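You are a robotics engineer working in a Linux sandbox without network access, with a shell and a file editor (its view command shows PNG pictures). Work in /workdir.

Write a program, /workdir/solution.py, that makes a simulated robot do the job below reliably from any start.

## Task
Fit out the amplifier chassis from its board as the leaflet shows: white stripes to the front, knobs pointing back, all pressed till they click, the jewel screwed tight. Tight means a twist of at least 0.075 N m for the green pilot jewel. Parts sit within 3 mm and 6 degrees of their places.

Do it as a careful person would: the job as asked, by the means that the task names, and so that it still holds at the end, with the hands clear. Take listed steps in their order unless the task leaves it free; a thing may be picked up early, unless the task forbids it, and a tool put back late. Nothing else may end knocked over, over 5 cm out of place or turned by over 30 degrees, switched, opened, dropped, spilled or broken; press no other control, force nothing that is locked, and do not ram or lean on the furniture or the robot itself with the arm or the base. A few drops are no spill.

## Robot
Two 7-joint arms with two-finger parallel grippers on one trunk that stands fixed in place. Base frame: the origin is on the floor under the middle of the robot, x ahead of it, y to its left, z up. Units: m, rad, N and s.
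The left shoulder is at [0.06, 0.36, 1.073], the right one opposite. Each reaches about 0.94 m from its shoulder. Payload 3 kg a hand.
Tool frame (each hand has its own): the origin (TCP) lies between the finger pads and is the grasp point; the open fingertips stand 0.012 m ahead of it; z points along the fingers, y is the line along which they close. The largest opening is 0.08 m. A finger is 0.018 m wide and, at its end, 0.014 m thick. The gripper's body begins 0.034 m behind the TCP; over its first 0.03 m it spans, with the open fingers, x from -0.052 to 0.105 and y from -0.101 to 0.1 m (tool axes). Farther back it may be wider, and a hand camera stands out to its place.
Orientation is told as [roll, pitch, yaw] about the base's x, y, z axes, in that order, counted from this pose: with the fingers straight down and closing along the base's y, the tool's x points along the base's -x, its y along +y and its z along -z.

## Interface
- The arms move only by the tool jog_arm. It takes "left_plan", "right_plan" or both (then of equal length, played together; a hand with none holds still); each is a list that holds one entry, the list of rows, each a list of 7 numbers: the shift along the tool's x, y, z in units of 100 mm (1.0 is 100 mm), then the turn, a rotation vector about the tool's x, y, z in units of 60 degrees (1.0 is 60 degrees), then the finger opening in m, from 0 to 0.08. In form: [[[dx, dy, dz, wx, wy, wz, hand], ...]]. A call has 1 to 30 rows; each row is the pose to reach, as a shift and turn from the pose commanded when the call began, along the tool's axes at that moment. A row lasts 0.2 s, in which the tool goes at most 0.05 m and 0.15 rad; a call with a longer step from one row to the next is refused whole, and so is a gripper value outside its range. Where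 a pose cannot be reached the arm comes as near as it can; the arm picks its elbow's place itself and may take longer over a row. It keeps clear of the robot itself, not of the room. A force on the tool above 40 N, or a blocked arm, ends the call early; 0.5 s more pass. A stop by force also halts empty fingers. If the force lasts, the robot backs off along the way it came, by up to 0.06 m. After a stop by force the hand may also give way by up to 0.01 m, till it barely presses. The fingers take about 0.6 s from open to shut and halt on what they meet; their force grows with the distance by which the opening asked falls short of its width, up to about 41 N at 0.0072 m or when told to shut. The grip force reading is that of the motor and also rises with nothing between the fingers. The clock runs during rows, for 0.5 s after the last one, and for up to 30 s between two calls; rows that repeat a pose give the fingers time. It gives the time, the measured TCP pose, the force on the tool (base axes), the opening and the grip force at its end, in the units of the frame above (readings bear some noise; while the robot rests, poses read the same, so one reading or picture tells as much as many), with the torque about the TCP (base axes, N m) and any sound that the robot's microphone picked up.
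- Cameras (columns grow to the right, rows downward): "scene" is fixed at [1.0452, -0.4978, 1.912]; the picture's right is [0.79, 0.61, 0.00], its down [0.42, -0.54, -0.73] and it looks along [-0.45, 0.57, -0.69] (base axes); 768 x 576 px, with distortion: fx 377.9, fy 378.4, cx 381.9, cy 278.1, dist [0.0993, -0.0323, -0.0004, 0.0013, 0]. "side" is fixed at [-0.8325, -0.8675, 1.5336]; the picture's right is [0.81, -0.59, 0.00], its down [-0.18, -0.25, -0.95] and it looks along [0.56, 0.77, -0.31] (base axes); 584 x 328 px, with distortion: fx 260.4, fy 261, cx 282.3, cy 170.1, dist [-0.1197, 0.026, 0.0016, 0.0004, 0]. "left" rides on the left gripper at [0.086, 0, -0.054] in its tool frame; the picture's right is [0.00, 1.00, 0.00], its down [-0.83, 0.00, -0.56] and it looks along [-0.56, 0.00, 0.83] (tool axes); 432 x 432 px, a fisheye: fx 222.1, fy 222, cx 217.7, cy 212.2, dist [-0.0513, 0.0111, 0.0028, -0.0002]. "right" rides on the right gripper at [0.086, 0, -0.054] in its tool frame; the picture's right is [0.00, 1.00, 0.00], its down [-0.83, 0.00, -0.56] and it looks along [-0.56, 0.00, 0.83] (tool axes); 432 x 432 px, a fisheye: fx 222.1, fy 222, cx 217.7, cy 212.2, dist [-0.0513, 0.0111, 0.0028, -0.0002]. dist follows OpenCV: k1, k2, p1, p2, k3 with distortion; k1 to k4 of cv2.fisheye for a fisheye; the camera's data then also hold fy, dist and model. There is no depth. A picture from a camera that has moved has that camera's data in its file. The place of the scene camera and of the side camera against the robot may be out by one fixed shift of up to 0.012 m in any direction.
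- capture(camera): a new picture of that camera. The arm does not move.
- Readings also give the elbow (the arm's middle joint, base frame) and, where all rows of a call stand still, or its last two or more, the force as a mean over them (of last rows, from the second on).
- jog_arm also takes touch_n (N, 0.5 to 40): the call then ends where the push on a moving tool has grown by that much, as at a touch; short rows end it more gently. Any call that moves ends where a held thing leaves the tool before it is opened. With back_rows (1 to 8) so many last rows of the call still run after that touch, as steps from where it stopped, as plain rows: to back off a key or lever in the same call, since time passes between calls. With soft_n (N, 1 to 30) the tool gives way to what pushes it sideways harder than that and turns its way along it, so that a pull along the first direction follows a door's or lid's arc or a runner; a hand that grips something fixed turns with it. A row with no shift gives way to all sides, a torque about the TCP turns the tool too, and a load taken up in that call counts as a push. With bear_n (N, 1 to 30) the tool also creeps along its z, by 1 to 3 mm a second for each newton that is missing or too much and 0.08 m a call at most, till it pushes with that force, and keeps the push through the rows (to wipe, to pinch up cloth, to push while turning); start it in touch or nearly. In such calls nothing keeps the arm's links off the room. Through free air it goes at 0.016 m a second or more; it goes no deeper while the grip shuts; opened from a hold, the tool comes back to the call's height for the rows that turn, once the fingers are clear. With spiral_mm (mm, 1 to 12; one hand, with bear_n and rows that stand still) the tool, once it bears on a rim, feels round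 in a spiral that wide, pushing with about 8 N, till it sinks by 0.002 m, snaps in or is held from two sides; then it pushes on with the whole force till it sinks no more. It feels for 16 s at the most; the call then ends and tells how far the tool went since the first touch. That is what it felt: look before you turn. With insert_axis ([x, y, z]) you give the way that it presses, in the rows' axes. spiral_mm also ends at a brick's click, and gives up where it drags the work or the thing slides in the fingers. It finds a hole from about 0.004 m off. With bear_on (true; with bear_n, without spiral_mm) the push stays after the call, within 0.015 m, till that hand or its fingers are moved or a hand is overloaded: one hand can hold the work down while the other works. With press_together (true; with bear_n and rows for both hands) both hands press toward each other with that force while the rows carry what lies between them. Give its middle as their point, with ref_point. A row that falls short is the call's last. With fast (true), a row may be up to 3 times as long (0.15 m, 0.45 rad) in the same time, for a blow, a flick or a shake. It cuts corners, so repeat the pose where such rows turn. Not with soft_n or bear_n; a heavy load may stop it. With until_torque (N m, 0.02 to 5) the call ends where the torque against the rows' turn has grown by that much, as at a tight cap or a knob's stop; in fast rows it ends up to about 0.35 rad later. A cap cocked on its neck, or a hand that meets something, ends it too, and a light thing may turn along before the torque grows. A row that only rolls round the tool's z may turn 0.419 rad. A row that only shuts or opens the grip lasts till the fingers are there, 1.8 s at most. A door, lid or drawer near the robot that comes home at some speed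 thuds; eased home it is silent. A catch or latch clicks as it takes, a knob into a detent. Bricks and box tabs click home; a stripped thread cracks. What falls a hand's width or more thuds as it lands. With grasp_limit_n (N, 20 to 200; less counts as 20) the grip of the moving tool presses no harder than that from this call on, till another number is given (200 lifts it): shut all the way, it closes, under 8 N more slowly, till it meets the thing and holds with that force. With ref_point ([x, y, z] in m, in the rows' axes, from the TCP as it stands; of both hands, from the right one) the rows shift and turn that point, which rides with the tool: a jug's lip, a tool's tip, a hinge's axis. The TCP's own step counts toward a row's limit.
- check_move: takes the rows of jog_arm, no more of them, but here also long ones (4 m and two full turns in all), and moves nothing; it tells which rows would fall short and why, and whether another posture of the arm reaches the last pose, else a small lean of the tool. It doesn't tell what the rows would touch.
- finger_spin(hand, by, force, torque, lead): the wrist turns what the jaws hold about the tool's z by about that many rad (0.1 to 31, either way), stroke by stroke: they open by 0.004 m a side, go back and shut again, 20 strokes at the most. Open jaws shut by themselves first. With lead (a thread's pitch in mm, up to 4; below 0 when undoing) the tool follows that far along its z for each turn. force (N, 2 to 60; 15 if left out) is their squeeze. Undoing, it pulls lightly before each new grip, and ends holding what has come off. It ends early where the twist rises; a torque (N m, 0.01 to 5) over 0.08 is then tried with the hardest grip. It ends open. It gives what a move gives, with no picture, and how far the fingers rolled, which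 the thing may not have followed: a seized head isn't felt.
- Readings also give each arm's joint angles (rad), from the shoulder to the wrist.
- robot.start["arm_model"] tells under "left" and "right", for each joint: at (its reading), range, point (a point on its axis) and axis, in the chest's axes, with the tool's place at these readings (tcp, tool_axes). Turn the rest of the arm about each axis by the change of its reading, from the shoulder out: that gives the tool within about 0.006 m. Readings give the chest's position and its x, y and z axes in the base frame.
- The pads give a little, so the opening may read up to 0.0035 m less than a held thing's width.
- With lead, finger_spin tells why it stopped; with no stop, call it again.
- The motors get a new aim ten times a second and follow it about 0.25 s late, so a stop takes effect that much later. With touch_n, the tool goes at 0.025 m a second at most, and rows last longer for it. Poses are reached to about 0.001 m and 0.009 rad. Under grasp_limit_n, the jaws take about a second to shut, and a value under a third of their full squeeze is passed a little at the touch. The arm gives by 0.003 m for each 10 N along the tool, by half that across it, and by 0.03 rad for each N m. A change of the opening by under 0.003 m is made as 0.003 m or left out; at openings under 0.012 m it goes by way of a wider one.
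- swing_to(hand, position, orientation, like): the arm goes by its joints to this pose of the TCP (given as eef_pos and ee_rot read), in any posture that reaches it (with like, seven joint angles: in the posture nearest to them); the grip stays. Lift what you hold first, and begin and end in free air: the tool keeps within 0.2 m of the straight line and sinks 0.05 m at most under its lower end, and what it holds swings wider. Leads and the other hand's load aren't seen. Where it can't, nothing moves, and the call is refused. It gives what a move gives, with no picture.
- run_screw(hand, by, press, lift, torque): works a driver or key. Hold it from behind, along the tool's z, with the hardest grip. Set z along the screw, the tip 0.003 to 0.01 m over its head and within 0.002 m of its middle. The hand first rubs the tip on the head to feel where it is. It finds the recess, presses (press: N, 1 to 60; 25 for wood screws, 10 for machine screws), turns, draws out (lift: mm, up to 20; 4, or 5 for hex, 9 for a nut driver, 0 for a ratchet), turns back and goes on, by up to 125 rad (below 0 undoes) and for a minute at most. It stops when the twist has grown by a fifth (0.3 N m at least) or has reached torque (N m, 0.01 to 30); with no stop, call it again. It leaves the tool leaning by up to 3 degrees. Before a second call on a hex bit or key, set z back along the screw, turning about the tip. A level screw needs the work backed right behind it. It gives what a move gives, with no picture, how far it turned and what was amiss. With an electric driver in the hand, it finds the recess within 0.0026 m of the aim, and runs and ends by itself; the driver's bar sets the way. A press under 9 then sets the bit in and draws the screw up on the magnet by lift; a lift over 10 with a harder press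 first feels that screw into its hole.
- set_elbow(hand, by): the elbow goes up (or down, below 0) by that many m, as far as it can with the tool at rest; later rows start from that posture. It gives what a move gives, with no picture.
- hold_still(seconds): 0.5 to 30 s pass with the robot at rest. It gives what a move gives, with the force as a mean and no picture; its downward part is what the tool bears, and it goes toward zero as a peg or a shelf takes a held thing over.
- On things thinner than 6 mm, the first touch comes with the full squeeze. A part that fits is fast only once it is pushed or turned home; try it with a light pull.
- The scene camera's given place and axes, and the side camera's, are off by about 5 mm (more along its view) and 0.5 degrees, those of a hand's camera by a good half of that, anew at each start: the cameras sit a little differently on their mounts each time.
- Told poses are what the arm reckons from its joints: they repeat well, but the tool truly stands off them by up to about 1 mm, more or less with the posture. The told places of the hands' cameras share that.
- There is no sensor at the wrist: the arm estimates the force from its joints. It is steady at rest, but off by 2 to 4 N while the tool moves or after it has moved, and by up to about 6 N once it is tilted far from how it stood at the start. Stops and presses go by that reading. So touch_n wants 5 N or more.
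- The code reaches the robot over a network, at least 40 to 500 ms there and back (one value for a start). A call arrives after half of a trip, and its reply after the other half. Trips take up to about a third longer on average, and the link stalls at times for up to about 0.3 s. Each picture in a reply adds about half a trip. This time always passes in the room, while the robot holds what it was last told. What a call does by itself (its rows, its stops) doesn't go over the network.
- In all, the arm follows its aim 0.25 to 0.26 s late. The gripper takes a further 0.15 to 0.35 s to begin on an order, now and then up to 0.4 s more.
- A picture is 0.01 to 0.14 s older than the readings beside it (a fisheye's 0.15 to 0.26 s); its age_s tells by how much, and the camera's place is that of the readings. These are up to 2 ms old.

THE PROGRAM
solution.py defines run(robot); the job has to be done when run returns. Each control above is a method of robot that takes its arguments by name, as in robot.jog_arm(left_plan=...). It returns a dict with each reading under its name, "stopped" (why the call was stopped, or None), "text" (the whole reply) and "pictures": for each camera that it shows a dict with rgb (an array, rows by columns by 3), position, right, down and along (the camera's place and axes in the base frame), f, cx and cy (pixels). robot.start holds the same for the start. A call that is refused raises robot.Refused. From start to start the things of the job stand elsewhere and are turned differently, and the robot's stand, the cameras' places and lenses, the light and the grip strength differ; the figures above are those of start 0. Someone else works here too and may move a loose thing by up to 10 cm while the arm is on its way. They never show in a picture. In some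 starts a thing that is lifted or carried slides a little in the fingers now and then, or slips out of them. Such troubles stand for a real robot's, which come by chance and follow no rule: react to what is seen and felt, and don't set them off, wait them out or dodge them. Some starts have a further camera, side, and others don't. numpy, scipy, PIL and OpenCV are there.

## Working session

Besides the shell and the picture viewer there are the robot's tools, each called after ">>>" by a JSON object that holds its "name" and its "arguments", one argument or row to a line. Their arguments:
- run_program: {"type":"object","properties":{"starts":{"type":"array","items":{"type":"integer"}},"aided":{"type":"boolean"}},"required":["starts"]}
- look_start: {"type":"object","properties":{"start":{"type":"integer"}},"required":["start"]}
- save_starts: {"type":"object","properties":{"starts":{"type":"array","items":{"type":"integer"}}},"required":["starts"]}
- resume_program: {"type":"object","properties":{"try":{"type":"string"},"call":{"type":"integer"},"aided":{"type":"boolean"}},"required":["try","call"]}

Start 0 reads:
time: 0.0
left_eef_pos: [0.6273, 0.2972, 1.2194]
left_ee_rot: [0.0, 0.0, 0.0]
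left_wrist_force: [0.0, 0.0, 0.0]
left_torque: [0.0, 0.0, 0.0]
left_width: 0.08
left_grip_force: 0.0
left_joint angles: [0.103, 0.031, 0.007, 1.649, 0.0, 1.461, 0.11]
left_elbow: [0.1519, 0.35, 1.386]
right_eef_pos: [0.5326, -0.208, 1.2021]
right_ee_rot: [0.0, -0.002, 0.0]
right_wrist_force: [0.0, 0.0, 0.0]
right_torque: [0.0, 0.0, 0.0]
right_width: 0.08
right_grip_force: 0.1
right_joint angles: [0.187, -0.209, 0.113, 1.965, 0.024, 1.382, 0.293]
right_elbow: [0.0719, -0.3481, 1.3989]
chest position: [-0.0001, 0.0, 1.0729]
chest axes: [[1.0, -0.0004, 0.0], [0.0004, 1.0, 0.0], [0.0, 0.0, 1.0]]
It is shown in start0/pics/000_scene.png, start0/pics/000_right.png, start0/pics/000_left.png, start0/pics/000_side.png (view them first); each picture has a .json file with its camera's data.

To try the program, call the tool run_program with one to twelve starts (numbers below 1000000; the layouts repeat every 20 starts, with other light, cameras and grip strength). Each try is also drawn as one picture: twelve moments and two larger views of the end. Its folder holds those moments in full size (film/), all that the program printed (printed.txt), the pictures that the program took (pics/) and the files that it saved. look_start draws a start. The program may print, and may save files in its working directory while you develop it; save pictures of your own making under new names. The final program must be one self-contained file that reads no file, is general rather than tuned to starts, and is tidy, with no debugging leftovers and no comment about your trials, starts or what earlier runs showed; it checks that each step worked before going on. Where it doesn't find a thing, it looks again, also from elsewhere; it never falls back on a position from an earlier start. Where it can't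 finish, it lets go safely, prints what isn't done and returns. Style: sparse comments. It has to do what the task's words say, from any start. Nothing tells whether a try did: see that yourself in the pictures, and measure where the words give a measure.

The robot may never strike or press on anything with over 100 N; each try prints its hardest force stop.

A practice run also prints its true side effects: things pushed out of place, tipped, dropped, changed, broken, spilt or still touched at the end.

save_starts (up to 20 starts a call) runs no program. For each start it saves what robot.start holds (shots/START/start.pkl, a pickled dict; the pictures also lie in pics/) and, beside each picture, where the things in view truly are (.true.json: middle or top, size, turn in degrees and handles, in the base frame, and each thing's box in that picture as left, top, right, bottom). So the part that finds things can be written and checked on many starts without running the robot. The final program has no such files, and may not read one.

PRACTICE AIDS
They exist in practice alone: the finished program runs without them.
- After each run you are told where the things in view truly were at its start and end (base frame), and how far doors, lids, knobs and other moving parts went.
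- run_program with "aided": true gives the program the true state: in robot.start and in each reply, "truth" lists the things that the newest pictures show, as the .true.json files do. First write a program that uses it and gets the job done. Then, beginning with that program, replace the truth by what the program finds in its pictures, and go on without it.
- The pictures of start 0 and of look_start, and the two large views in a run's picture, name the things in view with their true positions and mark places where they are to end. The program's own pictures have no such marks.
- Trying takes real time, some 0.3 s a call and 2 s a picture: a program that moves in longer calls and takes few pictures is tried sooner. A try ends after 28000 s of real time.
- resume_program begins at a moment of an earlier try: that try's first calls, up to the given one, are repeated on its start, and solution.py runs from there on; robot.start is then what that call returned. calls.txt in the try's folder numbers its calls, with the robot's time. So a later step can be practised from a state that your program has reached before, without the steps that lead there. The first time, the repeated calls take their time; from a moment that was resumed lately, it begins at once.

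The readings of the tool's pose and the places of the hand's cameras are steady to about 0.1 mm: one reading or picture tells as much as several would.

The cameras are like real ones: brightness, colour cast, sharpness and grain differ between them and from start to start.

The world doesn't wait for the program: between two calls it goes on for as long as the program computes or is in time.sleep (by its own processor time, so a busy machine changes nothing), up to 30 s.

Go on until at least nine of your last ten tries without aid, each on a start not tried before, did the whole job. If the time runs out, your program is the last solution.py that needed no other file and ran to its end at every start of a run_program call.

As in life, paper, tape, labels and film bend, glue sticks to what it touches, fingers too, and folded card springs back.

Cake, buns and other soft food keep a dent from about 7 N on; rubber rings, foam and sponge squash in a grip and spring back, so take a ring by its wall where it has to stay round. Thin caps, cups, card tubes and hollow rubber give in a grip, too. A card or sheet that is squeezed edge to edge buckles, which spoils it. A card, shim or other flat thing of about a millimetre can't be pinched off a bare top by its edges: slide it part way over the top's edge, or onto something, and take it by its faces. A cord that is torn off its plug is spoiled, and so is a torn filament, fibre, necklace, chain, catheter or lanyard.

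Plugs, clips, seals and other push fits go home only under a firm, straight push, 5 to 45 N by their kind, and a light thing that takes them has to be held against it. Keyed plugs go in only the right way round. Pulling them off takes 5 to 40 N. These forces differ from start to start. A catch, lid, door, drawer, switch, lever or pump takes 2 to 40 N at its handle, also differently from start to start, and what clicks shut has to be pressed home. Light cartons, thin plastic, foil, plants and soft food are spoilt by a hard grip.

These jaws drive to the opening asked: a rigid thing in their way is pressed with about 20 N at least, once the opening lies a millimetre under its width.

```bash
cd /workdir; ls -laR . | head -50; cat start0/pics/*.json; nproc; free -g; python3 -c "import cv2, scipy, numpy; print(cv2.__version__, scipy.__version__, numpy.__version__)"; pip list 2>/dev/null
```

```text
.:
total 16
drwxr-xr-x  4 agent agent 4096 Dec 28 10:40 .
drwxr-xr-x 22 root  root  4096 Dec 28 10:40 ..
drwxr-xr-x  2 agent agent 4096 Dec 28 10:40 pics
drwxr-xr-x  3 agent agent 4096 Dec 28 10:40 start0

./pics:
total 8
drwxr-xr-x 2 agent agent 4096 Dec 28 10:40 .
drwxr-xr-x 4 agent agent 4096 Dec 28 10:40 ..

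./start0:
total 12
drwxr-xr-x 3 agent agent 4096 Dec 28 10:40 .
drwxr-xr-x 4 agent agent 4096 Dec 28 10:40 ..
drwxr-xr-x 2 agent agent 4096 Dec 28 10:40 pics

./start0/pics:
total 1648
drwxr-xr-x 2 agent agent   4096 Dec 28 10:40 .
drwxr-xr-x 3 agent agent   4096 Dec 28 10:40 ..
-rw-r--r-- 1 agent agent    271 Jan  1  1970 000_left.json
-rw-r--r-- 1 agent agent 306113 Jan  1  1970 000_left.png
-rw-r--r-- 1 agent agent    272 Jan  1  1970 000_right.json
-rw-r--r-- 1 agent agent 276246 Jan  1  1970 000_right.png
-rw-r--r-- 1 agent agent    275 Jan  1  1970 000_scene.json
-rw-r--r-- 1 agent agent 770316 Jan  1  1970 000_scene.png
-rw-r--r-- 1 agent agent    277 Jan  1  1970 000_side.json
-rw-r--r-- 1 agent agent 299198 Jan  1  1970 000_side.png
{"position": [0.5406, 0.2974, 1.2739], "right": [-0.0008, 1.0, 0.001], "down": [0.8268, 0.0002, 0.5625], "along": [0.5625, 0.0012, -0.8268], "f": 222.1, "cx": 217.7, "cy": 212.2, "fy": 222.0, "dist": [-0.0513, 0.0111, 0.0028, -0.0002], "model": "fisheye", "age_s": 0.214}{"position": [0.4461, -0.2079, 1.2559], "right": [-0.0002, 1.0, 0.0014], "down": [0.826, -0.0007, 0.5637], "along": [0.5637, 0.0014, -0.826], "f": 222.1, "cx": 217.7, "cy": 212.2, "fy": 222.0, "dist": [-0.0513, 0.0111, 0.0028, -0.0002], "model": "fisheye", "age_s": 0.229}{"position": [1.0452, -0.4978, 1.912], "right": [0.7888, 0.6146, 0.0], "down": [0.423, -0.5429, -0.7255], "along": [-0.4459, 0.5723, -0.6882], "f": 377.9, "cx": 381.9, "cy": 278.1, "fy": 378.4, "dist": [0.0993, -0.0323, -0.0004, 0.0013, 0], "model": "radial", "age_s": 0.024}{"position": [-0.8325, -0.8675, 1.5336], "right": [0.8051, -0.5931, 0.0], "down": [-0.1838, -0.2495, -0.9508], "along": [0.5639, 0.7655, -0.3099], "f": 260.4, "cx": 282.3, "cy": 170.1, "fy": 261.0, "dist": [-0.1197, 0.026, 0.0016,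 0.0004, 0], "model": "radial", "age_s": 0.025}2
               total        used        free      shared  buff/cache   available
Mem:               3           0           3           0           0           3
Swap:              0           0           0
4.12.0 1.16.1 2.3.5
```

View /workdir/start0/pics/000_scene.png

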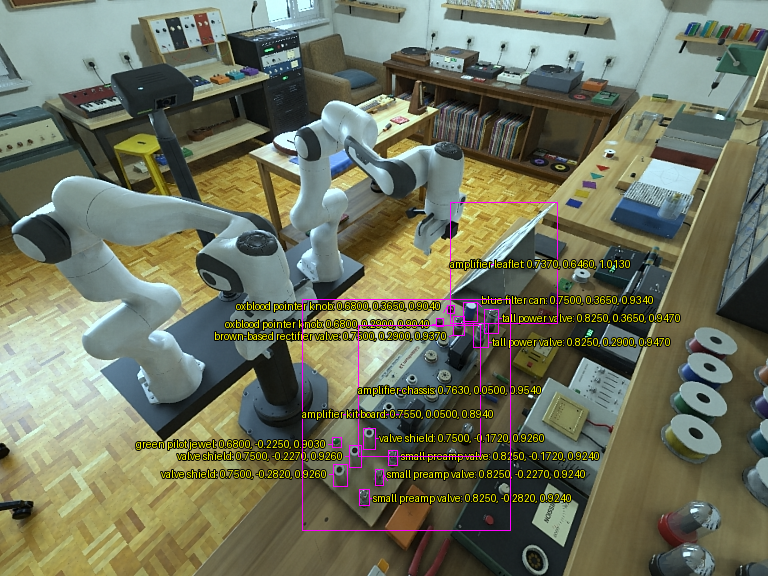

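View /workdir/start0/pics/000_right.png

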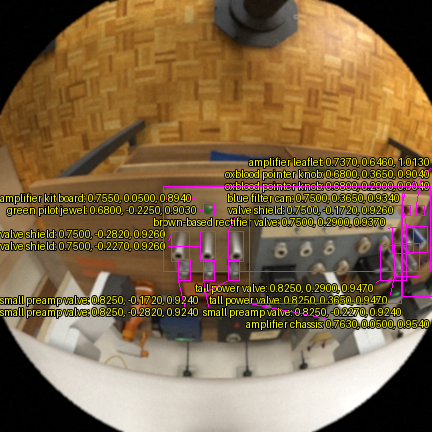

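View /workdir/start0/pics/000_left.png

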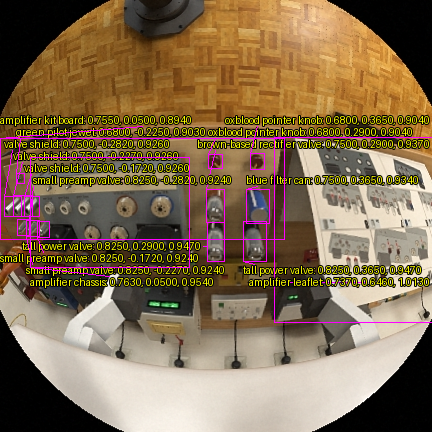

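View /workdir/start0/pics/000_side.png

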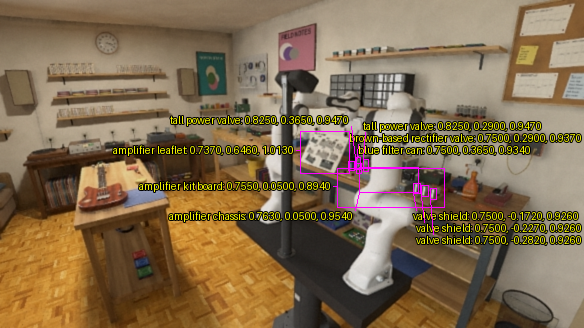

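>>> {"name": "save_starts", "arguments": {
  "starts": [0,1,2,3,4,5,6,7,8,9,10,11,12,13,14,15,16,17,18,19]
}}

```text
shots/0: start.pkl, pics/000_scene.true.json, pics/000_right.true.json, pics/000_left.true.json, pics/000_side.true.json
shots/1: start.pkl, pics/000_scene.true.json, pics/000_right.true.json, pics/000_left.true.json, pics/000_side.true.json
shots/2: start.pkl, pics/000_scene.true.json, pics/000_right.true.json, pics/000_left.true.json, pics/000_side.true.json
shots/3: start.pkl, pics/000_scene.true.json, pics/000_right.true.json, pics/000_left.true.json, pics/000_side.true.json
shots/4: start.pkl, pics/000_scene.true.json, pics/000_right.true.json, pics/000_left.true.json, pics/000_side.true.json
shots/5: start.pkl, pics/000_scene.true.json, pics/000_right.true.json, pics/000_left.true.json, pics/000_side.true.json
shots/6: start.pkl, pics/000_scene.true.json, pics/000_right.true.json, pics/000_left.true.json, pics/000_side.true.json
shots/7: start.pkl, pics/000_scene.true.json, pics/000_right.true.json, pics/000_left.true.json, pics/000_side.true.json
shots/8: start.pkl, pics/000_scene.true.json, pics/000_right.true.json, pics/000_left.true.json, pics/000_side.true.json
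shots/9: start.pkl, pics/000_scene.true.json, pics/000_right.true.json, pics/000_left.true.json, pics/000_side.true.json
shots/10: start.pkl, pics/000_scene.true.json, pics/000_right.true.json, pics/000_left.true.json, pics/000_side.true.json
shots/11: start.pkl, pics/000_scene.true.json, pics/000_right.true.json, pics/000_left.true.json, pics/000_side.true.json
shots/12: start.pkl, pics/000_scene.true.json, pics/000_right.true.json, pics/000_left.true.json, pics/000_side.true.json
shots/13: start.pkl, pics/000_scene.true.json, pics/000_right.true.json, pics/000_left.true.json, pics/000_side.true.json
shots/14: start.pkl, pics/000_scene.true.json, pics/000_right.true.json, pics/000_left.true.json, pics/000_side.true.json
shots/15: start.pkl, pics/000_scene.true.json, pics/000_right.true.json, pics/000_left.true.json, pics/000_side.true.json
shots/16: start.pkl, pics/000_scene.true.json, pics/000_right.true.json, pics/000_left.true.json, pics/000_side.true.json
shots/17: start.pkl, pics/000_scene.true.json, pics/000_right.true.json, pics/000_left.true.json, pics/000_side.true.json
shots/18: start.pkl, pics/000_scene.true.json, pics/000_right.true.json, pics/000_left.true.json, pics/000_side.true.json
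shots/19: start.pkl, pics/000_scene.true.json, pics/000_right.true.json, pics/000_left.true.json, pics/000_side.true.json
```

```bash
cd /workdir; ls -R shots/0; cat shots/0/pics/000_scene.true.json; echo; python3 -c "
import pickle
d=pickle.load(open('shots/0/start.pkl','rb'))
for k,v in d.items():
    if k=='pictures':
        for c,p in v.items():
            print(c,{a:(b if a!='rgb' else b.shape) for a,b in p.items()})
    else: print(k,repr(v))
"
```

```text
shots/0:
pics
start.pkl

shots/0/pics:
000_left.json
000_left.png
000_left.true.json
000_right.json
000_right.png
000_right.true.json
000_scene.json
000_scene.png
000_scene.true.json
000_side.json
000_side.png
000_side.true.json
{"time_s": 0.0, "things": [{"name": "blue filter can", "centre": [0.75, 0.365, 0.934], "size": [0.034, 0.033, 0.076], "yaw": -65.0, "tilt": 0, "foot_top_z": [0.896, 0.972], "box": [463, 302, 477, 321]}, {"name": "brown-based rectifier valve", "centre": [0.75, 0.29, 0.937], "size": [0.033, 0.031, 0.08], "yaw": -120.0, "tilt": 0, "foot_top_z": [0.896, 0.977], "box": [453, 316, 464, 335]}, {"name": "tall power valve", "centre": [0.825, 0.29, 0.947], "size": [0.033, 0.032, 0.1], "yaw": -75.0, "tilt": 0, "foot_top_z": [0.896, 0.997], "box": [473, 323, 488, 347]}, {"name": "tall power valve", "centre": [0.825, 0.365, 0.947], "size": [0.033, 0.032, 0.1], "yaw": -110.0, "tilt": 0, "foot_top_z": [0.896, 0.997], "box": [484, 309, 498, 333]}, {"name": "small preamp valve", "centre": [0.825, -0.172, 0.924], "size": [0.021, 0.021, 0.052], "yaw": -90.0, "tilt": 0, "foot_top_z": [0.897, 0.95], "box": [388, 450, 397, 465]}, {"name": "small preamp valve", "centre": [0.825, -0.227, 0.924], "size": [0.021, 0.021, 0.052], "yaw": -90.0, "tilt": 0, "foot_top_z": [0.897, 0.95], "box": [375, 469, 383, 485]},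 {"name": "small preamp valve", "centre": [0.825, -0.282, 0.924], "size": [0.021, 0.021, 0.052], "yaw": -90.0, "tilt": 0, "foot_top_z": [0.897, 0.95], "box": [359, 489, 369, 505]}, {"name": "valve shield", "centre": [0.75, -0.172, 0.926], "size": [0.028, 0.028, 0.062], "yaw": -90.0, "tilt": 0, "foot_top_z": [0.895, 0.957], "box": [363, 428, 375, 449]}, {"name": "valve shield", "centre": [0.75, -0.227, 0.926], "size": [0.028, 0.028, 0.062], "yaw": -90.0, "tilt": 0, "foot_top_z": [0.895, 0.957], "box": [349, 445, 361, 467]}, {"name": "valve shield", "centre": [0.75, -0.282, 0.926], "size": [0.028, 0.028, 0.062], "yaw": -90.0, "tilt": 0, "foot_top_z": [0.895, 0.957], "box": [333, 464, 347, 486]}, {"name": "oxblood pointer knob", "centre": [0.68, 0.29, 0.904], "size": [0.022, 0.022, 0.018], "yaw": -50.0, "tilt": 0, "foot_top_z": [0.895, 0.913], "box": [436, 318, 443, 326]}, {"name": "oxblood pointer knob", "centre": [0.68, 0.365, 0.904], "size": [0.022, 0.022, 0.018], "yaw": -115.0, "tilt": 0, "foot_top_z": [0.895, 0.913], "box": [447, 305, 454, 313]}, {"name": "green pilot jewel", "centre": [0.68, -0.225, 0.903], "size": [0.021, 0.021, 0.017], "yaw": -90.0, "tilt": 0, "foot_top_z": [0.895, 0.912], "box": [332, 437, 341, 447]}, {"name": "amplifier chassis", "centre": [0.763, 0.05, 0.954], "size": [0.36, 0.18, 0.118], "yaw": -90.0, "tilt": 0, "foot_top_z": [0.895, 1.013], "box": [358, 325, 480, 456]}, {"name": "amplifier kit board", "centre": [0.755, 0.05, 0.894], "size": [0.72, 0.23, 0.029], "yaw": -90.0, "tilt": 0, "foot_top_z": [0.88, 0.909], "box": [302, 299, 510, 530]}, {"name": "amplifier leaflet", "centre": [0.737, 0.646, 1.013], "size": [0.42, 0.193, 0.265], "yaw": -91.0, "tilt": 0, "foot_top_z": [0.88, 1.145], "box": [450, 202, 557, 323]}]}
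stopped None
text 'time: 0.0\nleft_eef_pos: [0.6273, 0.2972, 1.2194]\nleft_ee_rot: [0.0, 0.0, 0.0]\nleft_wrist_force: [0.0, 0.0, 0.0]\nleft_torque: [0.0, 0.0, 0.0]\nleft_width: 0.08\nleft_grip_force: 0.0\nleft_joint angles: [0.103, 0.031, 0.007, 1.649, 0.0, 1.461, 0.11]\nleft_elbow: [0.1519, 0.35, 1.386]\nright_eef_pos: [0.5326, -0.208, 1.2021]\nright_ee_rot: [0.0, -0.002, 0.0]\nright_wrist_force: [0.0, 0.0, 0.0]\nright_torque: [0.0, 0.0, 0.0]\nright_width: 0.08\nright_grip_force: 0.1\nright_joint angles: [0.187, -0.209, 0.113, 1.965, 0.024, 1.382, 0.293]\nright_elbow: [0.0719, -0.3481, 1.3989]\nchest position: [-0.0001, 0.0, 1.0729]\nchest axes: [[1.0, -0.0004, 0.0], [0.0004, 1.0, 0.0], [0.0, 0.0, 1.0]]'
time 0.0
left_eef_pos [0.6273, 0.2972, 1.2194]
left_ee_rot [0.0, 0.0, 0.0]
left_wrist_force [0.0, 0.0, 0.0]
left_torque [0.0, 0.0, 0.0]
left_width 0.08
left_grip_force 0.0
left_joint angles [0.103, 0.031, 0.007, 1.649, 0.0, 1.461, 0.11]
left_elbow [0.1519, 0.35, 1.386]
right_eef_pos [0.5326, -0.208, 1.2021]
right_ee_rot [0.0, -0.002, 0.0]
right_wrist_force [0.0, 0.0, 0.0]
right_torque [0.0, 0.0, 0.0]
right_width 0.08
right_grip_force 0.1
right_joint angles [0.187, -0.209, 0.113, 1.965, 0.024, 1.382, 0.293]
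right_elbow [0.0719, -0.3481, 1.3989]
chest position [-0.0001, 0.0, 1.0729]
chest axes [[1.0, -0.0004, 0.0], [0.0004, 1.0, 0.0], [0.0, 0.0, 1.0]]
scene {'position': array([ 1.0452, -0.4978,  1.912 ]), 'right': array([0.7888, 0.6146, 0.    ]), 'down': array([ 0.423 , -0.5429, -0.7255]), 'along': array([-0.4459,  0.5723, -0.6882]), 'f': 377.9, 'cx': 381.9, 'cy': 278.1, 'fy': 378.4, 'dist': array([ 0.0993, -0.0323, -0.0004,  0.0013,  0.    ]), 'model': 'radial', 'age_s': 0.024, 'rgb': (576, 768, 3)}
right {'position': array([ 0.4461, -0.2079,  1.2559]), 'right': array([-2.0e-04,  1.0e+00,  1.4e-03]), 'down': array([ 8.260e-01, -7.000e-04,  5.637e-01]), 'along': array([ 0.5637,  0.0014, -0.826 ]), 'f': 222.1, 'cx': 217.7, 'cy': 212.2, 'fy': 222.0, 'dist': array([-0.0513,  0.0111,  0.0028, -0.0002]), 'model': 'fisheye', 'age_s': 0.229, 'rgb': (432, 432, 3)}
left {'position': array([0.5406, 0.2974, 1.2739]), 'right': array([-8.e-04,  1.e+00,  1.e-03]), 'down': array([8.268e-01, 2.000e-04, 5.625e-01]), 'along': array([ 0.5625,  0.0012, -0.8268]), 'f': 222.1, 'cx': 217.7, 'cy': 212.2, 'fy': 222.0, 'dist': array([-0.0513,  0.0111,  0.0028, -0.0002]), 'model': 'fisheye', 'age_s': 0.214, 'rgb': (432, 432, 3)}
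side {'position': array([-0.8325, -0.8675,  1.5336]), 'right': array([ 0.8051, -0.5931,  0.    ]), 'down': array([-0.1838, -0.2495, -0.9508]), 'along': array([ 0.5639,  0.7655, -0.3099]), 'f': 260.4, 'cx': 282.3, 'cy': 170.1, 'fy': 261.0, 'dist': array([-0.1197,  0.026 ,  0.0016,  0.0004,  0.    ]), 'model': 'radial', 'age_s': 0.025, 'rgb': (328, 584, 3)}
arm_model {'left': {'at': [0.10367, 0.03072, 0.00646, 1.64986, -0.00017, 1.46136, 0.1103], 'range': [[-2.86234, 2.86234], [-1.72788, 1.72788], [-2.86234, 2.86234], [0.10472, 3.03687], [-2.86234, 2.86234], [-0.57596, 3.12414], [-3.64774, 2.07694]], 'point': [[0.06, 0.36, 0.0], [0.06, 0.36, 0.0], [0.0696, 0.359, 0.3159], [0.1516, 0.3499, 0.3133], [0.54, 0.307, 0.3533], [0.54, 0.307, 0.3533], [0.6274, 0.2973, 0.2463]], 'axis': [[0.0, 0.0, -1.0], [0.1035, 0.9946, 0.0], [-0.0305, 0.0032, -0.9995], [0.1099, 0.9939, -0.0002], [-0.988, 0.1093, 0.1095], [0.1099, 0.9939, 0.0], [0.0002, 0.0, 1.0]], 'slides': [False, False, False, False, False, False, False], 'tcp': [0.6274, 0.2973, 0.1463], 'tool_axes': [[-1.0, -0.0001, 0.0002], [-0.0001, 1.0, 0.0], [-0.0002, 0.0, -1.0]]}, 'right': {'at': [0.18605, -0.20909, 0.1131, 1.96507, 0.02356, 1.38317, 0.29269], 'range': [[-2.86234, 2.86234], [-1.72788, 1.72788], [-2.86234, 2.86234], [0.10472, 3.03687], [-2.86234, 2.86234], [-0.57596, 3.12414], [-3.64774, 2.07694]], 'point': [[0.06, -0.36, 0.0], [0.06, -0.36, 0.0], [-0.0045, -0.3721, 0.3091], [0.0726, -0.3481, 0.3261], [0.448, -0.2331, 0.336], [0.448, -0.2331, 0.336], [0.5324, -0.2077, 0.2291]], 'axis': [[0.0, 0.0, 1.0], [-0.1851, 0.9827, 0.0], [-0.204, -0.0384, 0.9782], [-0.2923, 0.956, -0.0234], [0.941, 0.2832, -0.1853], [-0.2882, 0.9576, -0.0002], [0.0013, 0.0001, -1.0]], 'slides': [False, False, False, False, False, False, False], 'tcp':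 [0.5326, -0.2077, 0.1291], 'tool_axes': [[-1.0, 0.0002, -0.0013], [0.0002, 1.0, 0.0001], [0.0013, 0.0001, -1.0]]}}
```

```bash
cd /workdir; cat > tab.py <<'E'
import json,glob,pickle
for s in range(20):
    th={}
    d=pickle.load(open(f'shots/{s}/start.pkl','rb'))
    best=[]
    for f in glob.glob(f'shots/{s}/pics/*.true.json'):
        t=json.load(open(f))['things']
        if len(t)>len(best): best=t
    print('==',s,d['left_eef_pos'],d['right_eef_pos'],d['chest position'],list(d['pictures']), d['left_ee_rot'],d['right_ee_rot'])
    for t in best: print('   ',t['name'],t['centre'],t['size'],t['yaw'],t['foot_top_z'])
E
python3 tab.py | head -120
```

```text
== 0 [0.6273, 0.2972, 1.2194] [0.5326, -0.208, 1.2021] [-0.0001, 0.0, 1.0729] ['scene', 'right', 'left', 'side'] [0.0, 0.0, 0.0] [0.0, -0.002, 0.0]
    blue filter can [0.75, 0.365, 0.934] [0.034, 0.033, 0.076] -65.0 [0.896, 0.972]
    brown-based rectifier valve [0.75, 0.29, 0.937] [0.033, 0.031, 0.08] -120.0 [0.896, 0.977]
    tall power valve [0.825, 0.29, 0.947] [0.033, 0.032, 0.1] -75.0 [0.896, 0.997]
    tall power valve [0.825, 0.365, 0.947] [0.033, 0.032, 0.1] -110.0 [0.896, 0.997]
    small preamp valve [0.825, -0.172, 0.924] [0.021, 0.021, 0.052] -90.0 [0.897, 0.95]
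    small preamp valve [0.825, -0.227, 0.924] [0.021, 0.021, 0.052] -90.0 [0.897, 0.95]
    small preamp valve [0.825, -0.282, 0.924] [0.021, 0.021, 0.052] -90.0 [0.897, 0.95]
    valve shield [0.75, -0.172, 0.926] [0.028, 0.028, 0.062] -90.0 [0.895, 0.957]
    valve shield [0.75, -0.227, 0.926] [0.028, 0.028, 0.062] -90.0 [0.895, 0.957]
    valve shield [0.75, -0.282, 0.926] [0.028, 0.028, 0.062] -90.0 [0.895, 0.957]
    oxblood pointer knob [0.68, 0.29, 0.904] [0.022, 0.022, 0.018] -50.0 [0.895, 0.913]
    oxblood pointer knob [0.68, 0.365, 0.904] [0.022, 0.022, 0.018] -115.0 [0.895, 0.913]
    green pilot jewel [0.68, -0.225, 0.903] [0.021, 0.021, 0.017] -90.0 [0.895, 0.912]
    amplifier chassis [0.763, 0.05, 0.954] [0.36, 0.18, 0.118] -90.0 [0.895, 1.013]
    amplifier kit board [0.755, 0.05, 0.894] [0.72, 0.23, 0.029] -90.0 [0.88, 0.909]
    amplifier leaflet [0.737, 0.646, 1.013] [0.42, 0.193, 0.265] -91.0 [0.88, 1.145]
== 1 [0.5472, 0.2923, 1.2495] [0.6213, -0.2208, 1.2117] [0.0001, 0.0, 1.073] ['scene', 'right', 'left', 'side'] [-0.002, -0.002, 0.0] [0.0, 0.0, 0.0]
    blue filter can [0.75, 0.365, 0.934] [0.034, 0.033, 0.076] -65.0 [0.896, 0.972]
    brown-based rectifier valve [0.75, 0.29, 0.937] [0.033, 0.031, 0.08] -120.0 [0.896, 0.977]
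    tall power valve [0.825, 0.29, 0.947] [0.033, 0.032, 0.1] -75.0 [0.896, 0.997]
    tall power valve [0.825, 0.365, 0.947] [0.033, 0.032, 0.1] -110.0 [0.896, 0.997]
    small preamp valve [0.825, -0.172, 0.924] [0.021, 0.021, 0.052] -90.0 [0.897, 0.95]
    small preamp valve [0.825, -0.227, 0.924] [0.021, 0.021, 0.052] -90.0 [0.897, 0.95]
    small preamp valve [0.825, -0.282, 0.924] [0.021, 0.021, 0.052] -90.0 [0.897, 0.95]
    valve shield [0.75, -0.172, 0.926] [0.028, 0.028, 0.062] -90.0 [0.895, 0.957]
    valve shield [0.75, -0.227, 0.926] [0.028, 0.028, 0.062] -90.0 [0.895, 0.957]
    valve shield [0.75, -0.282, 0.926] [0.028, 0.028, 0.062] -90.0 [0.895, 0.957]
    oxblood pointer knob [0.68, 0.29, 0.904] [0.022, 0.022, 0.018] -50.0 [0.895, 0.913]
    oxblood pointer knob [0.68, 0.365, 0.904] [0.022, 0.022, 0.018] -115.0 [0.895, 0.913]
    green pilot jewel [0.68, -0.225, 0.903] [0.021, 0.021, 0.017] -90.0 [0.895, 0.912]Traceback (most recent call last):
  File "/workdir/tab.py", line 10, in <module>
    for t in best: print('   ',t['name'],t['centre'],t['size'],t['yaw'],t['foot_top_z'])
                                                     ~^^^^^^^^
KeyError: 'size'
```

```bash
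cd /workdir; python3 -c "
from PIL import Image
im=Image.open('shots/0/pics/000_left.png').resize((1296,1296),Image.LANCZOS); im.save('/tmp/a.png')
im=Image.open('shots/0/pics/000_scene.png').crop((290,190,570,540)).resize((1120,1400),Image.LANCZOS); im.save('/tmp/b.png')
"
```

```text
(no output)
```

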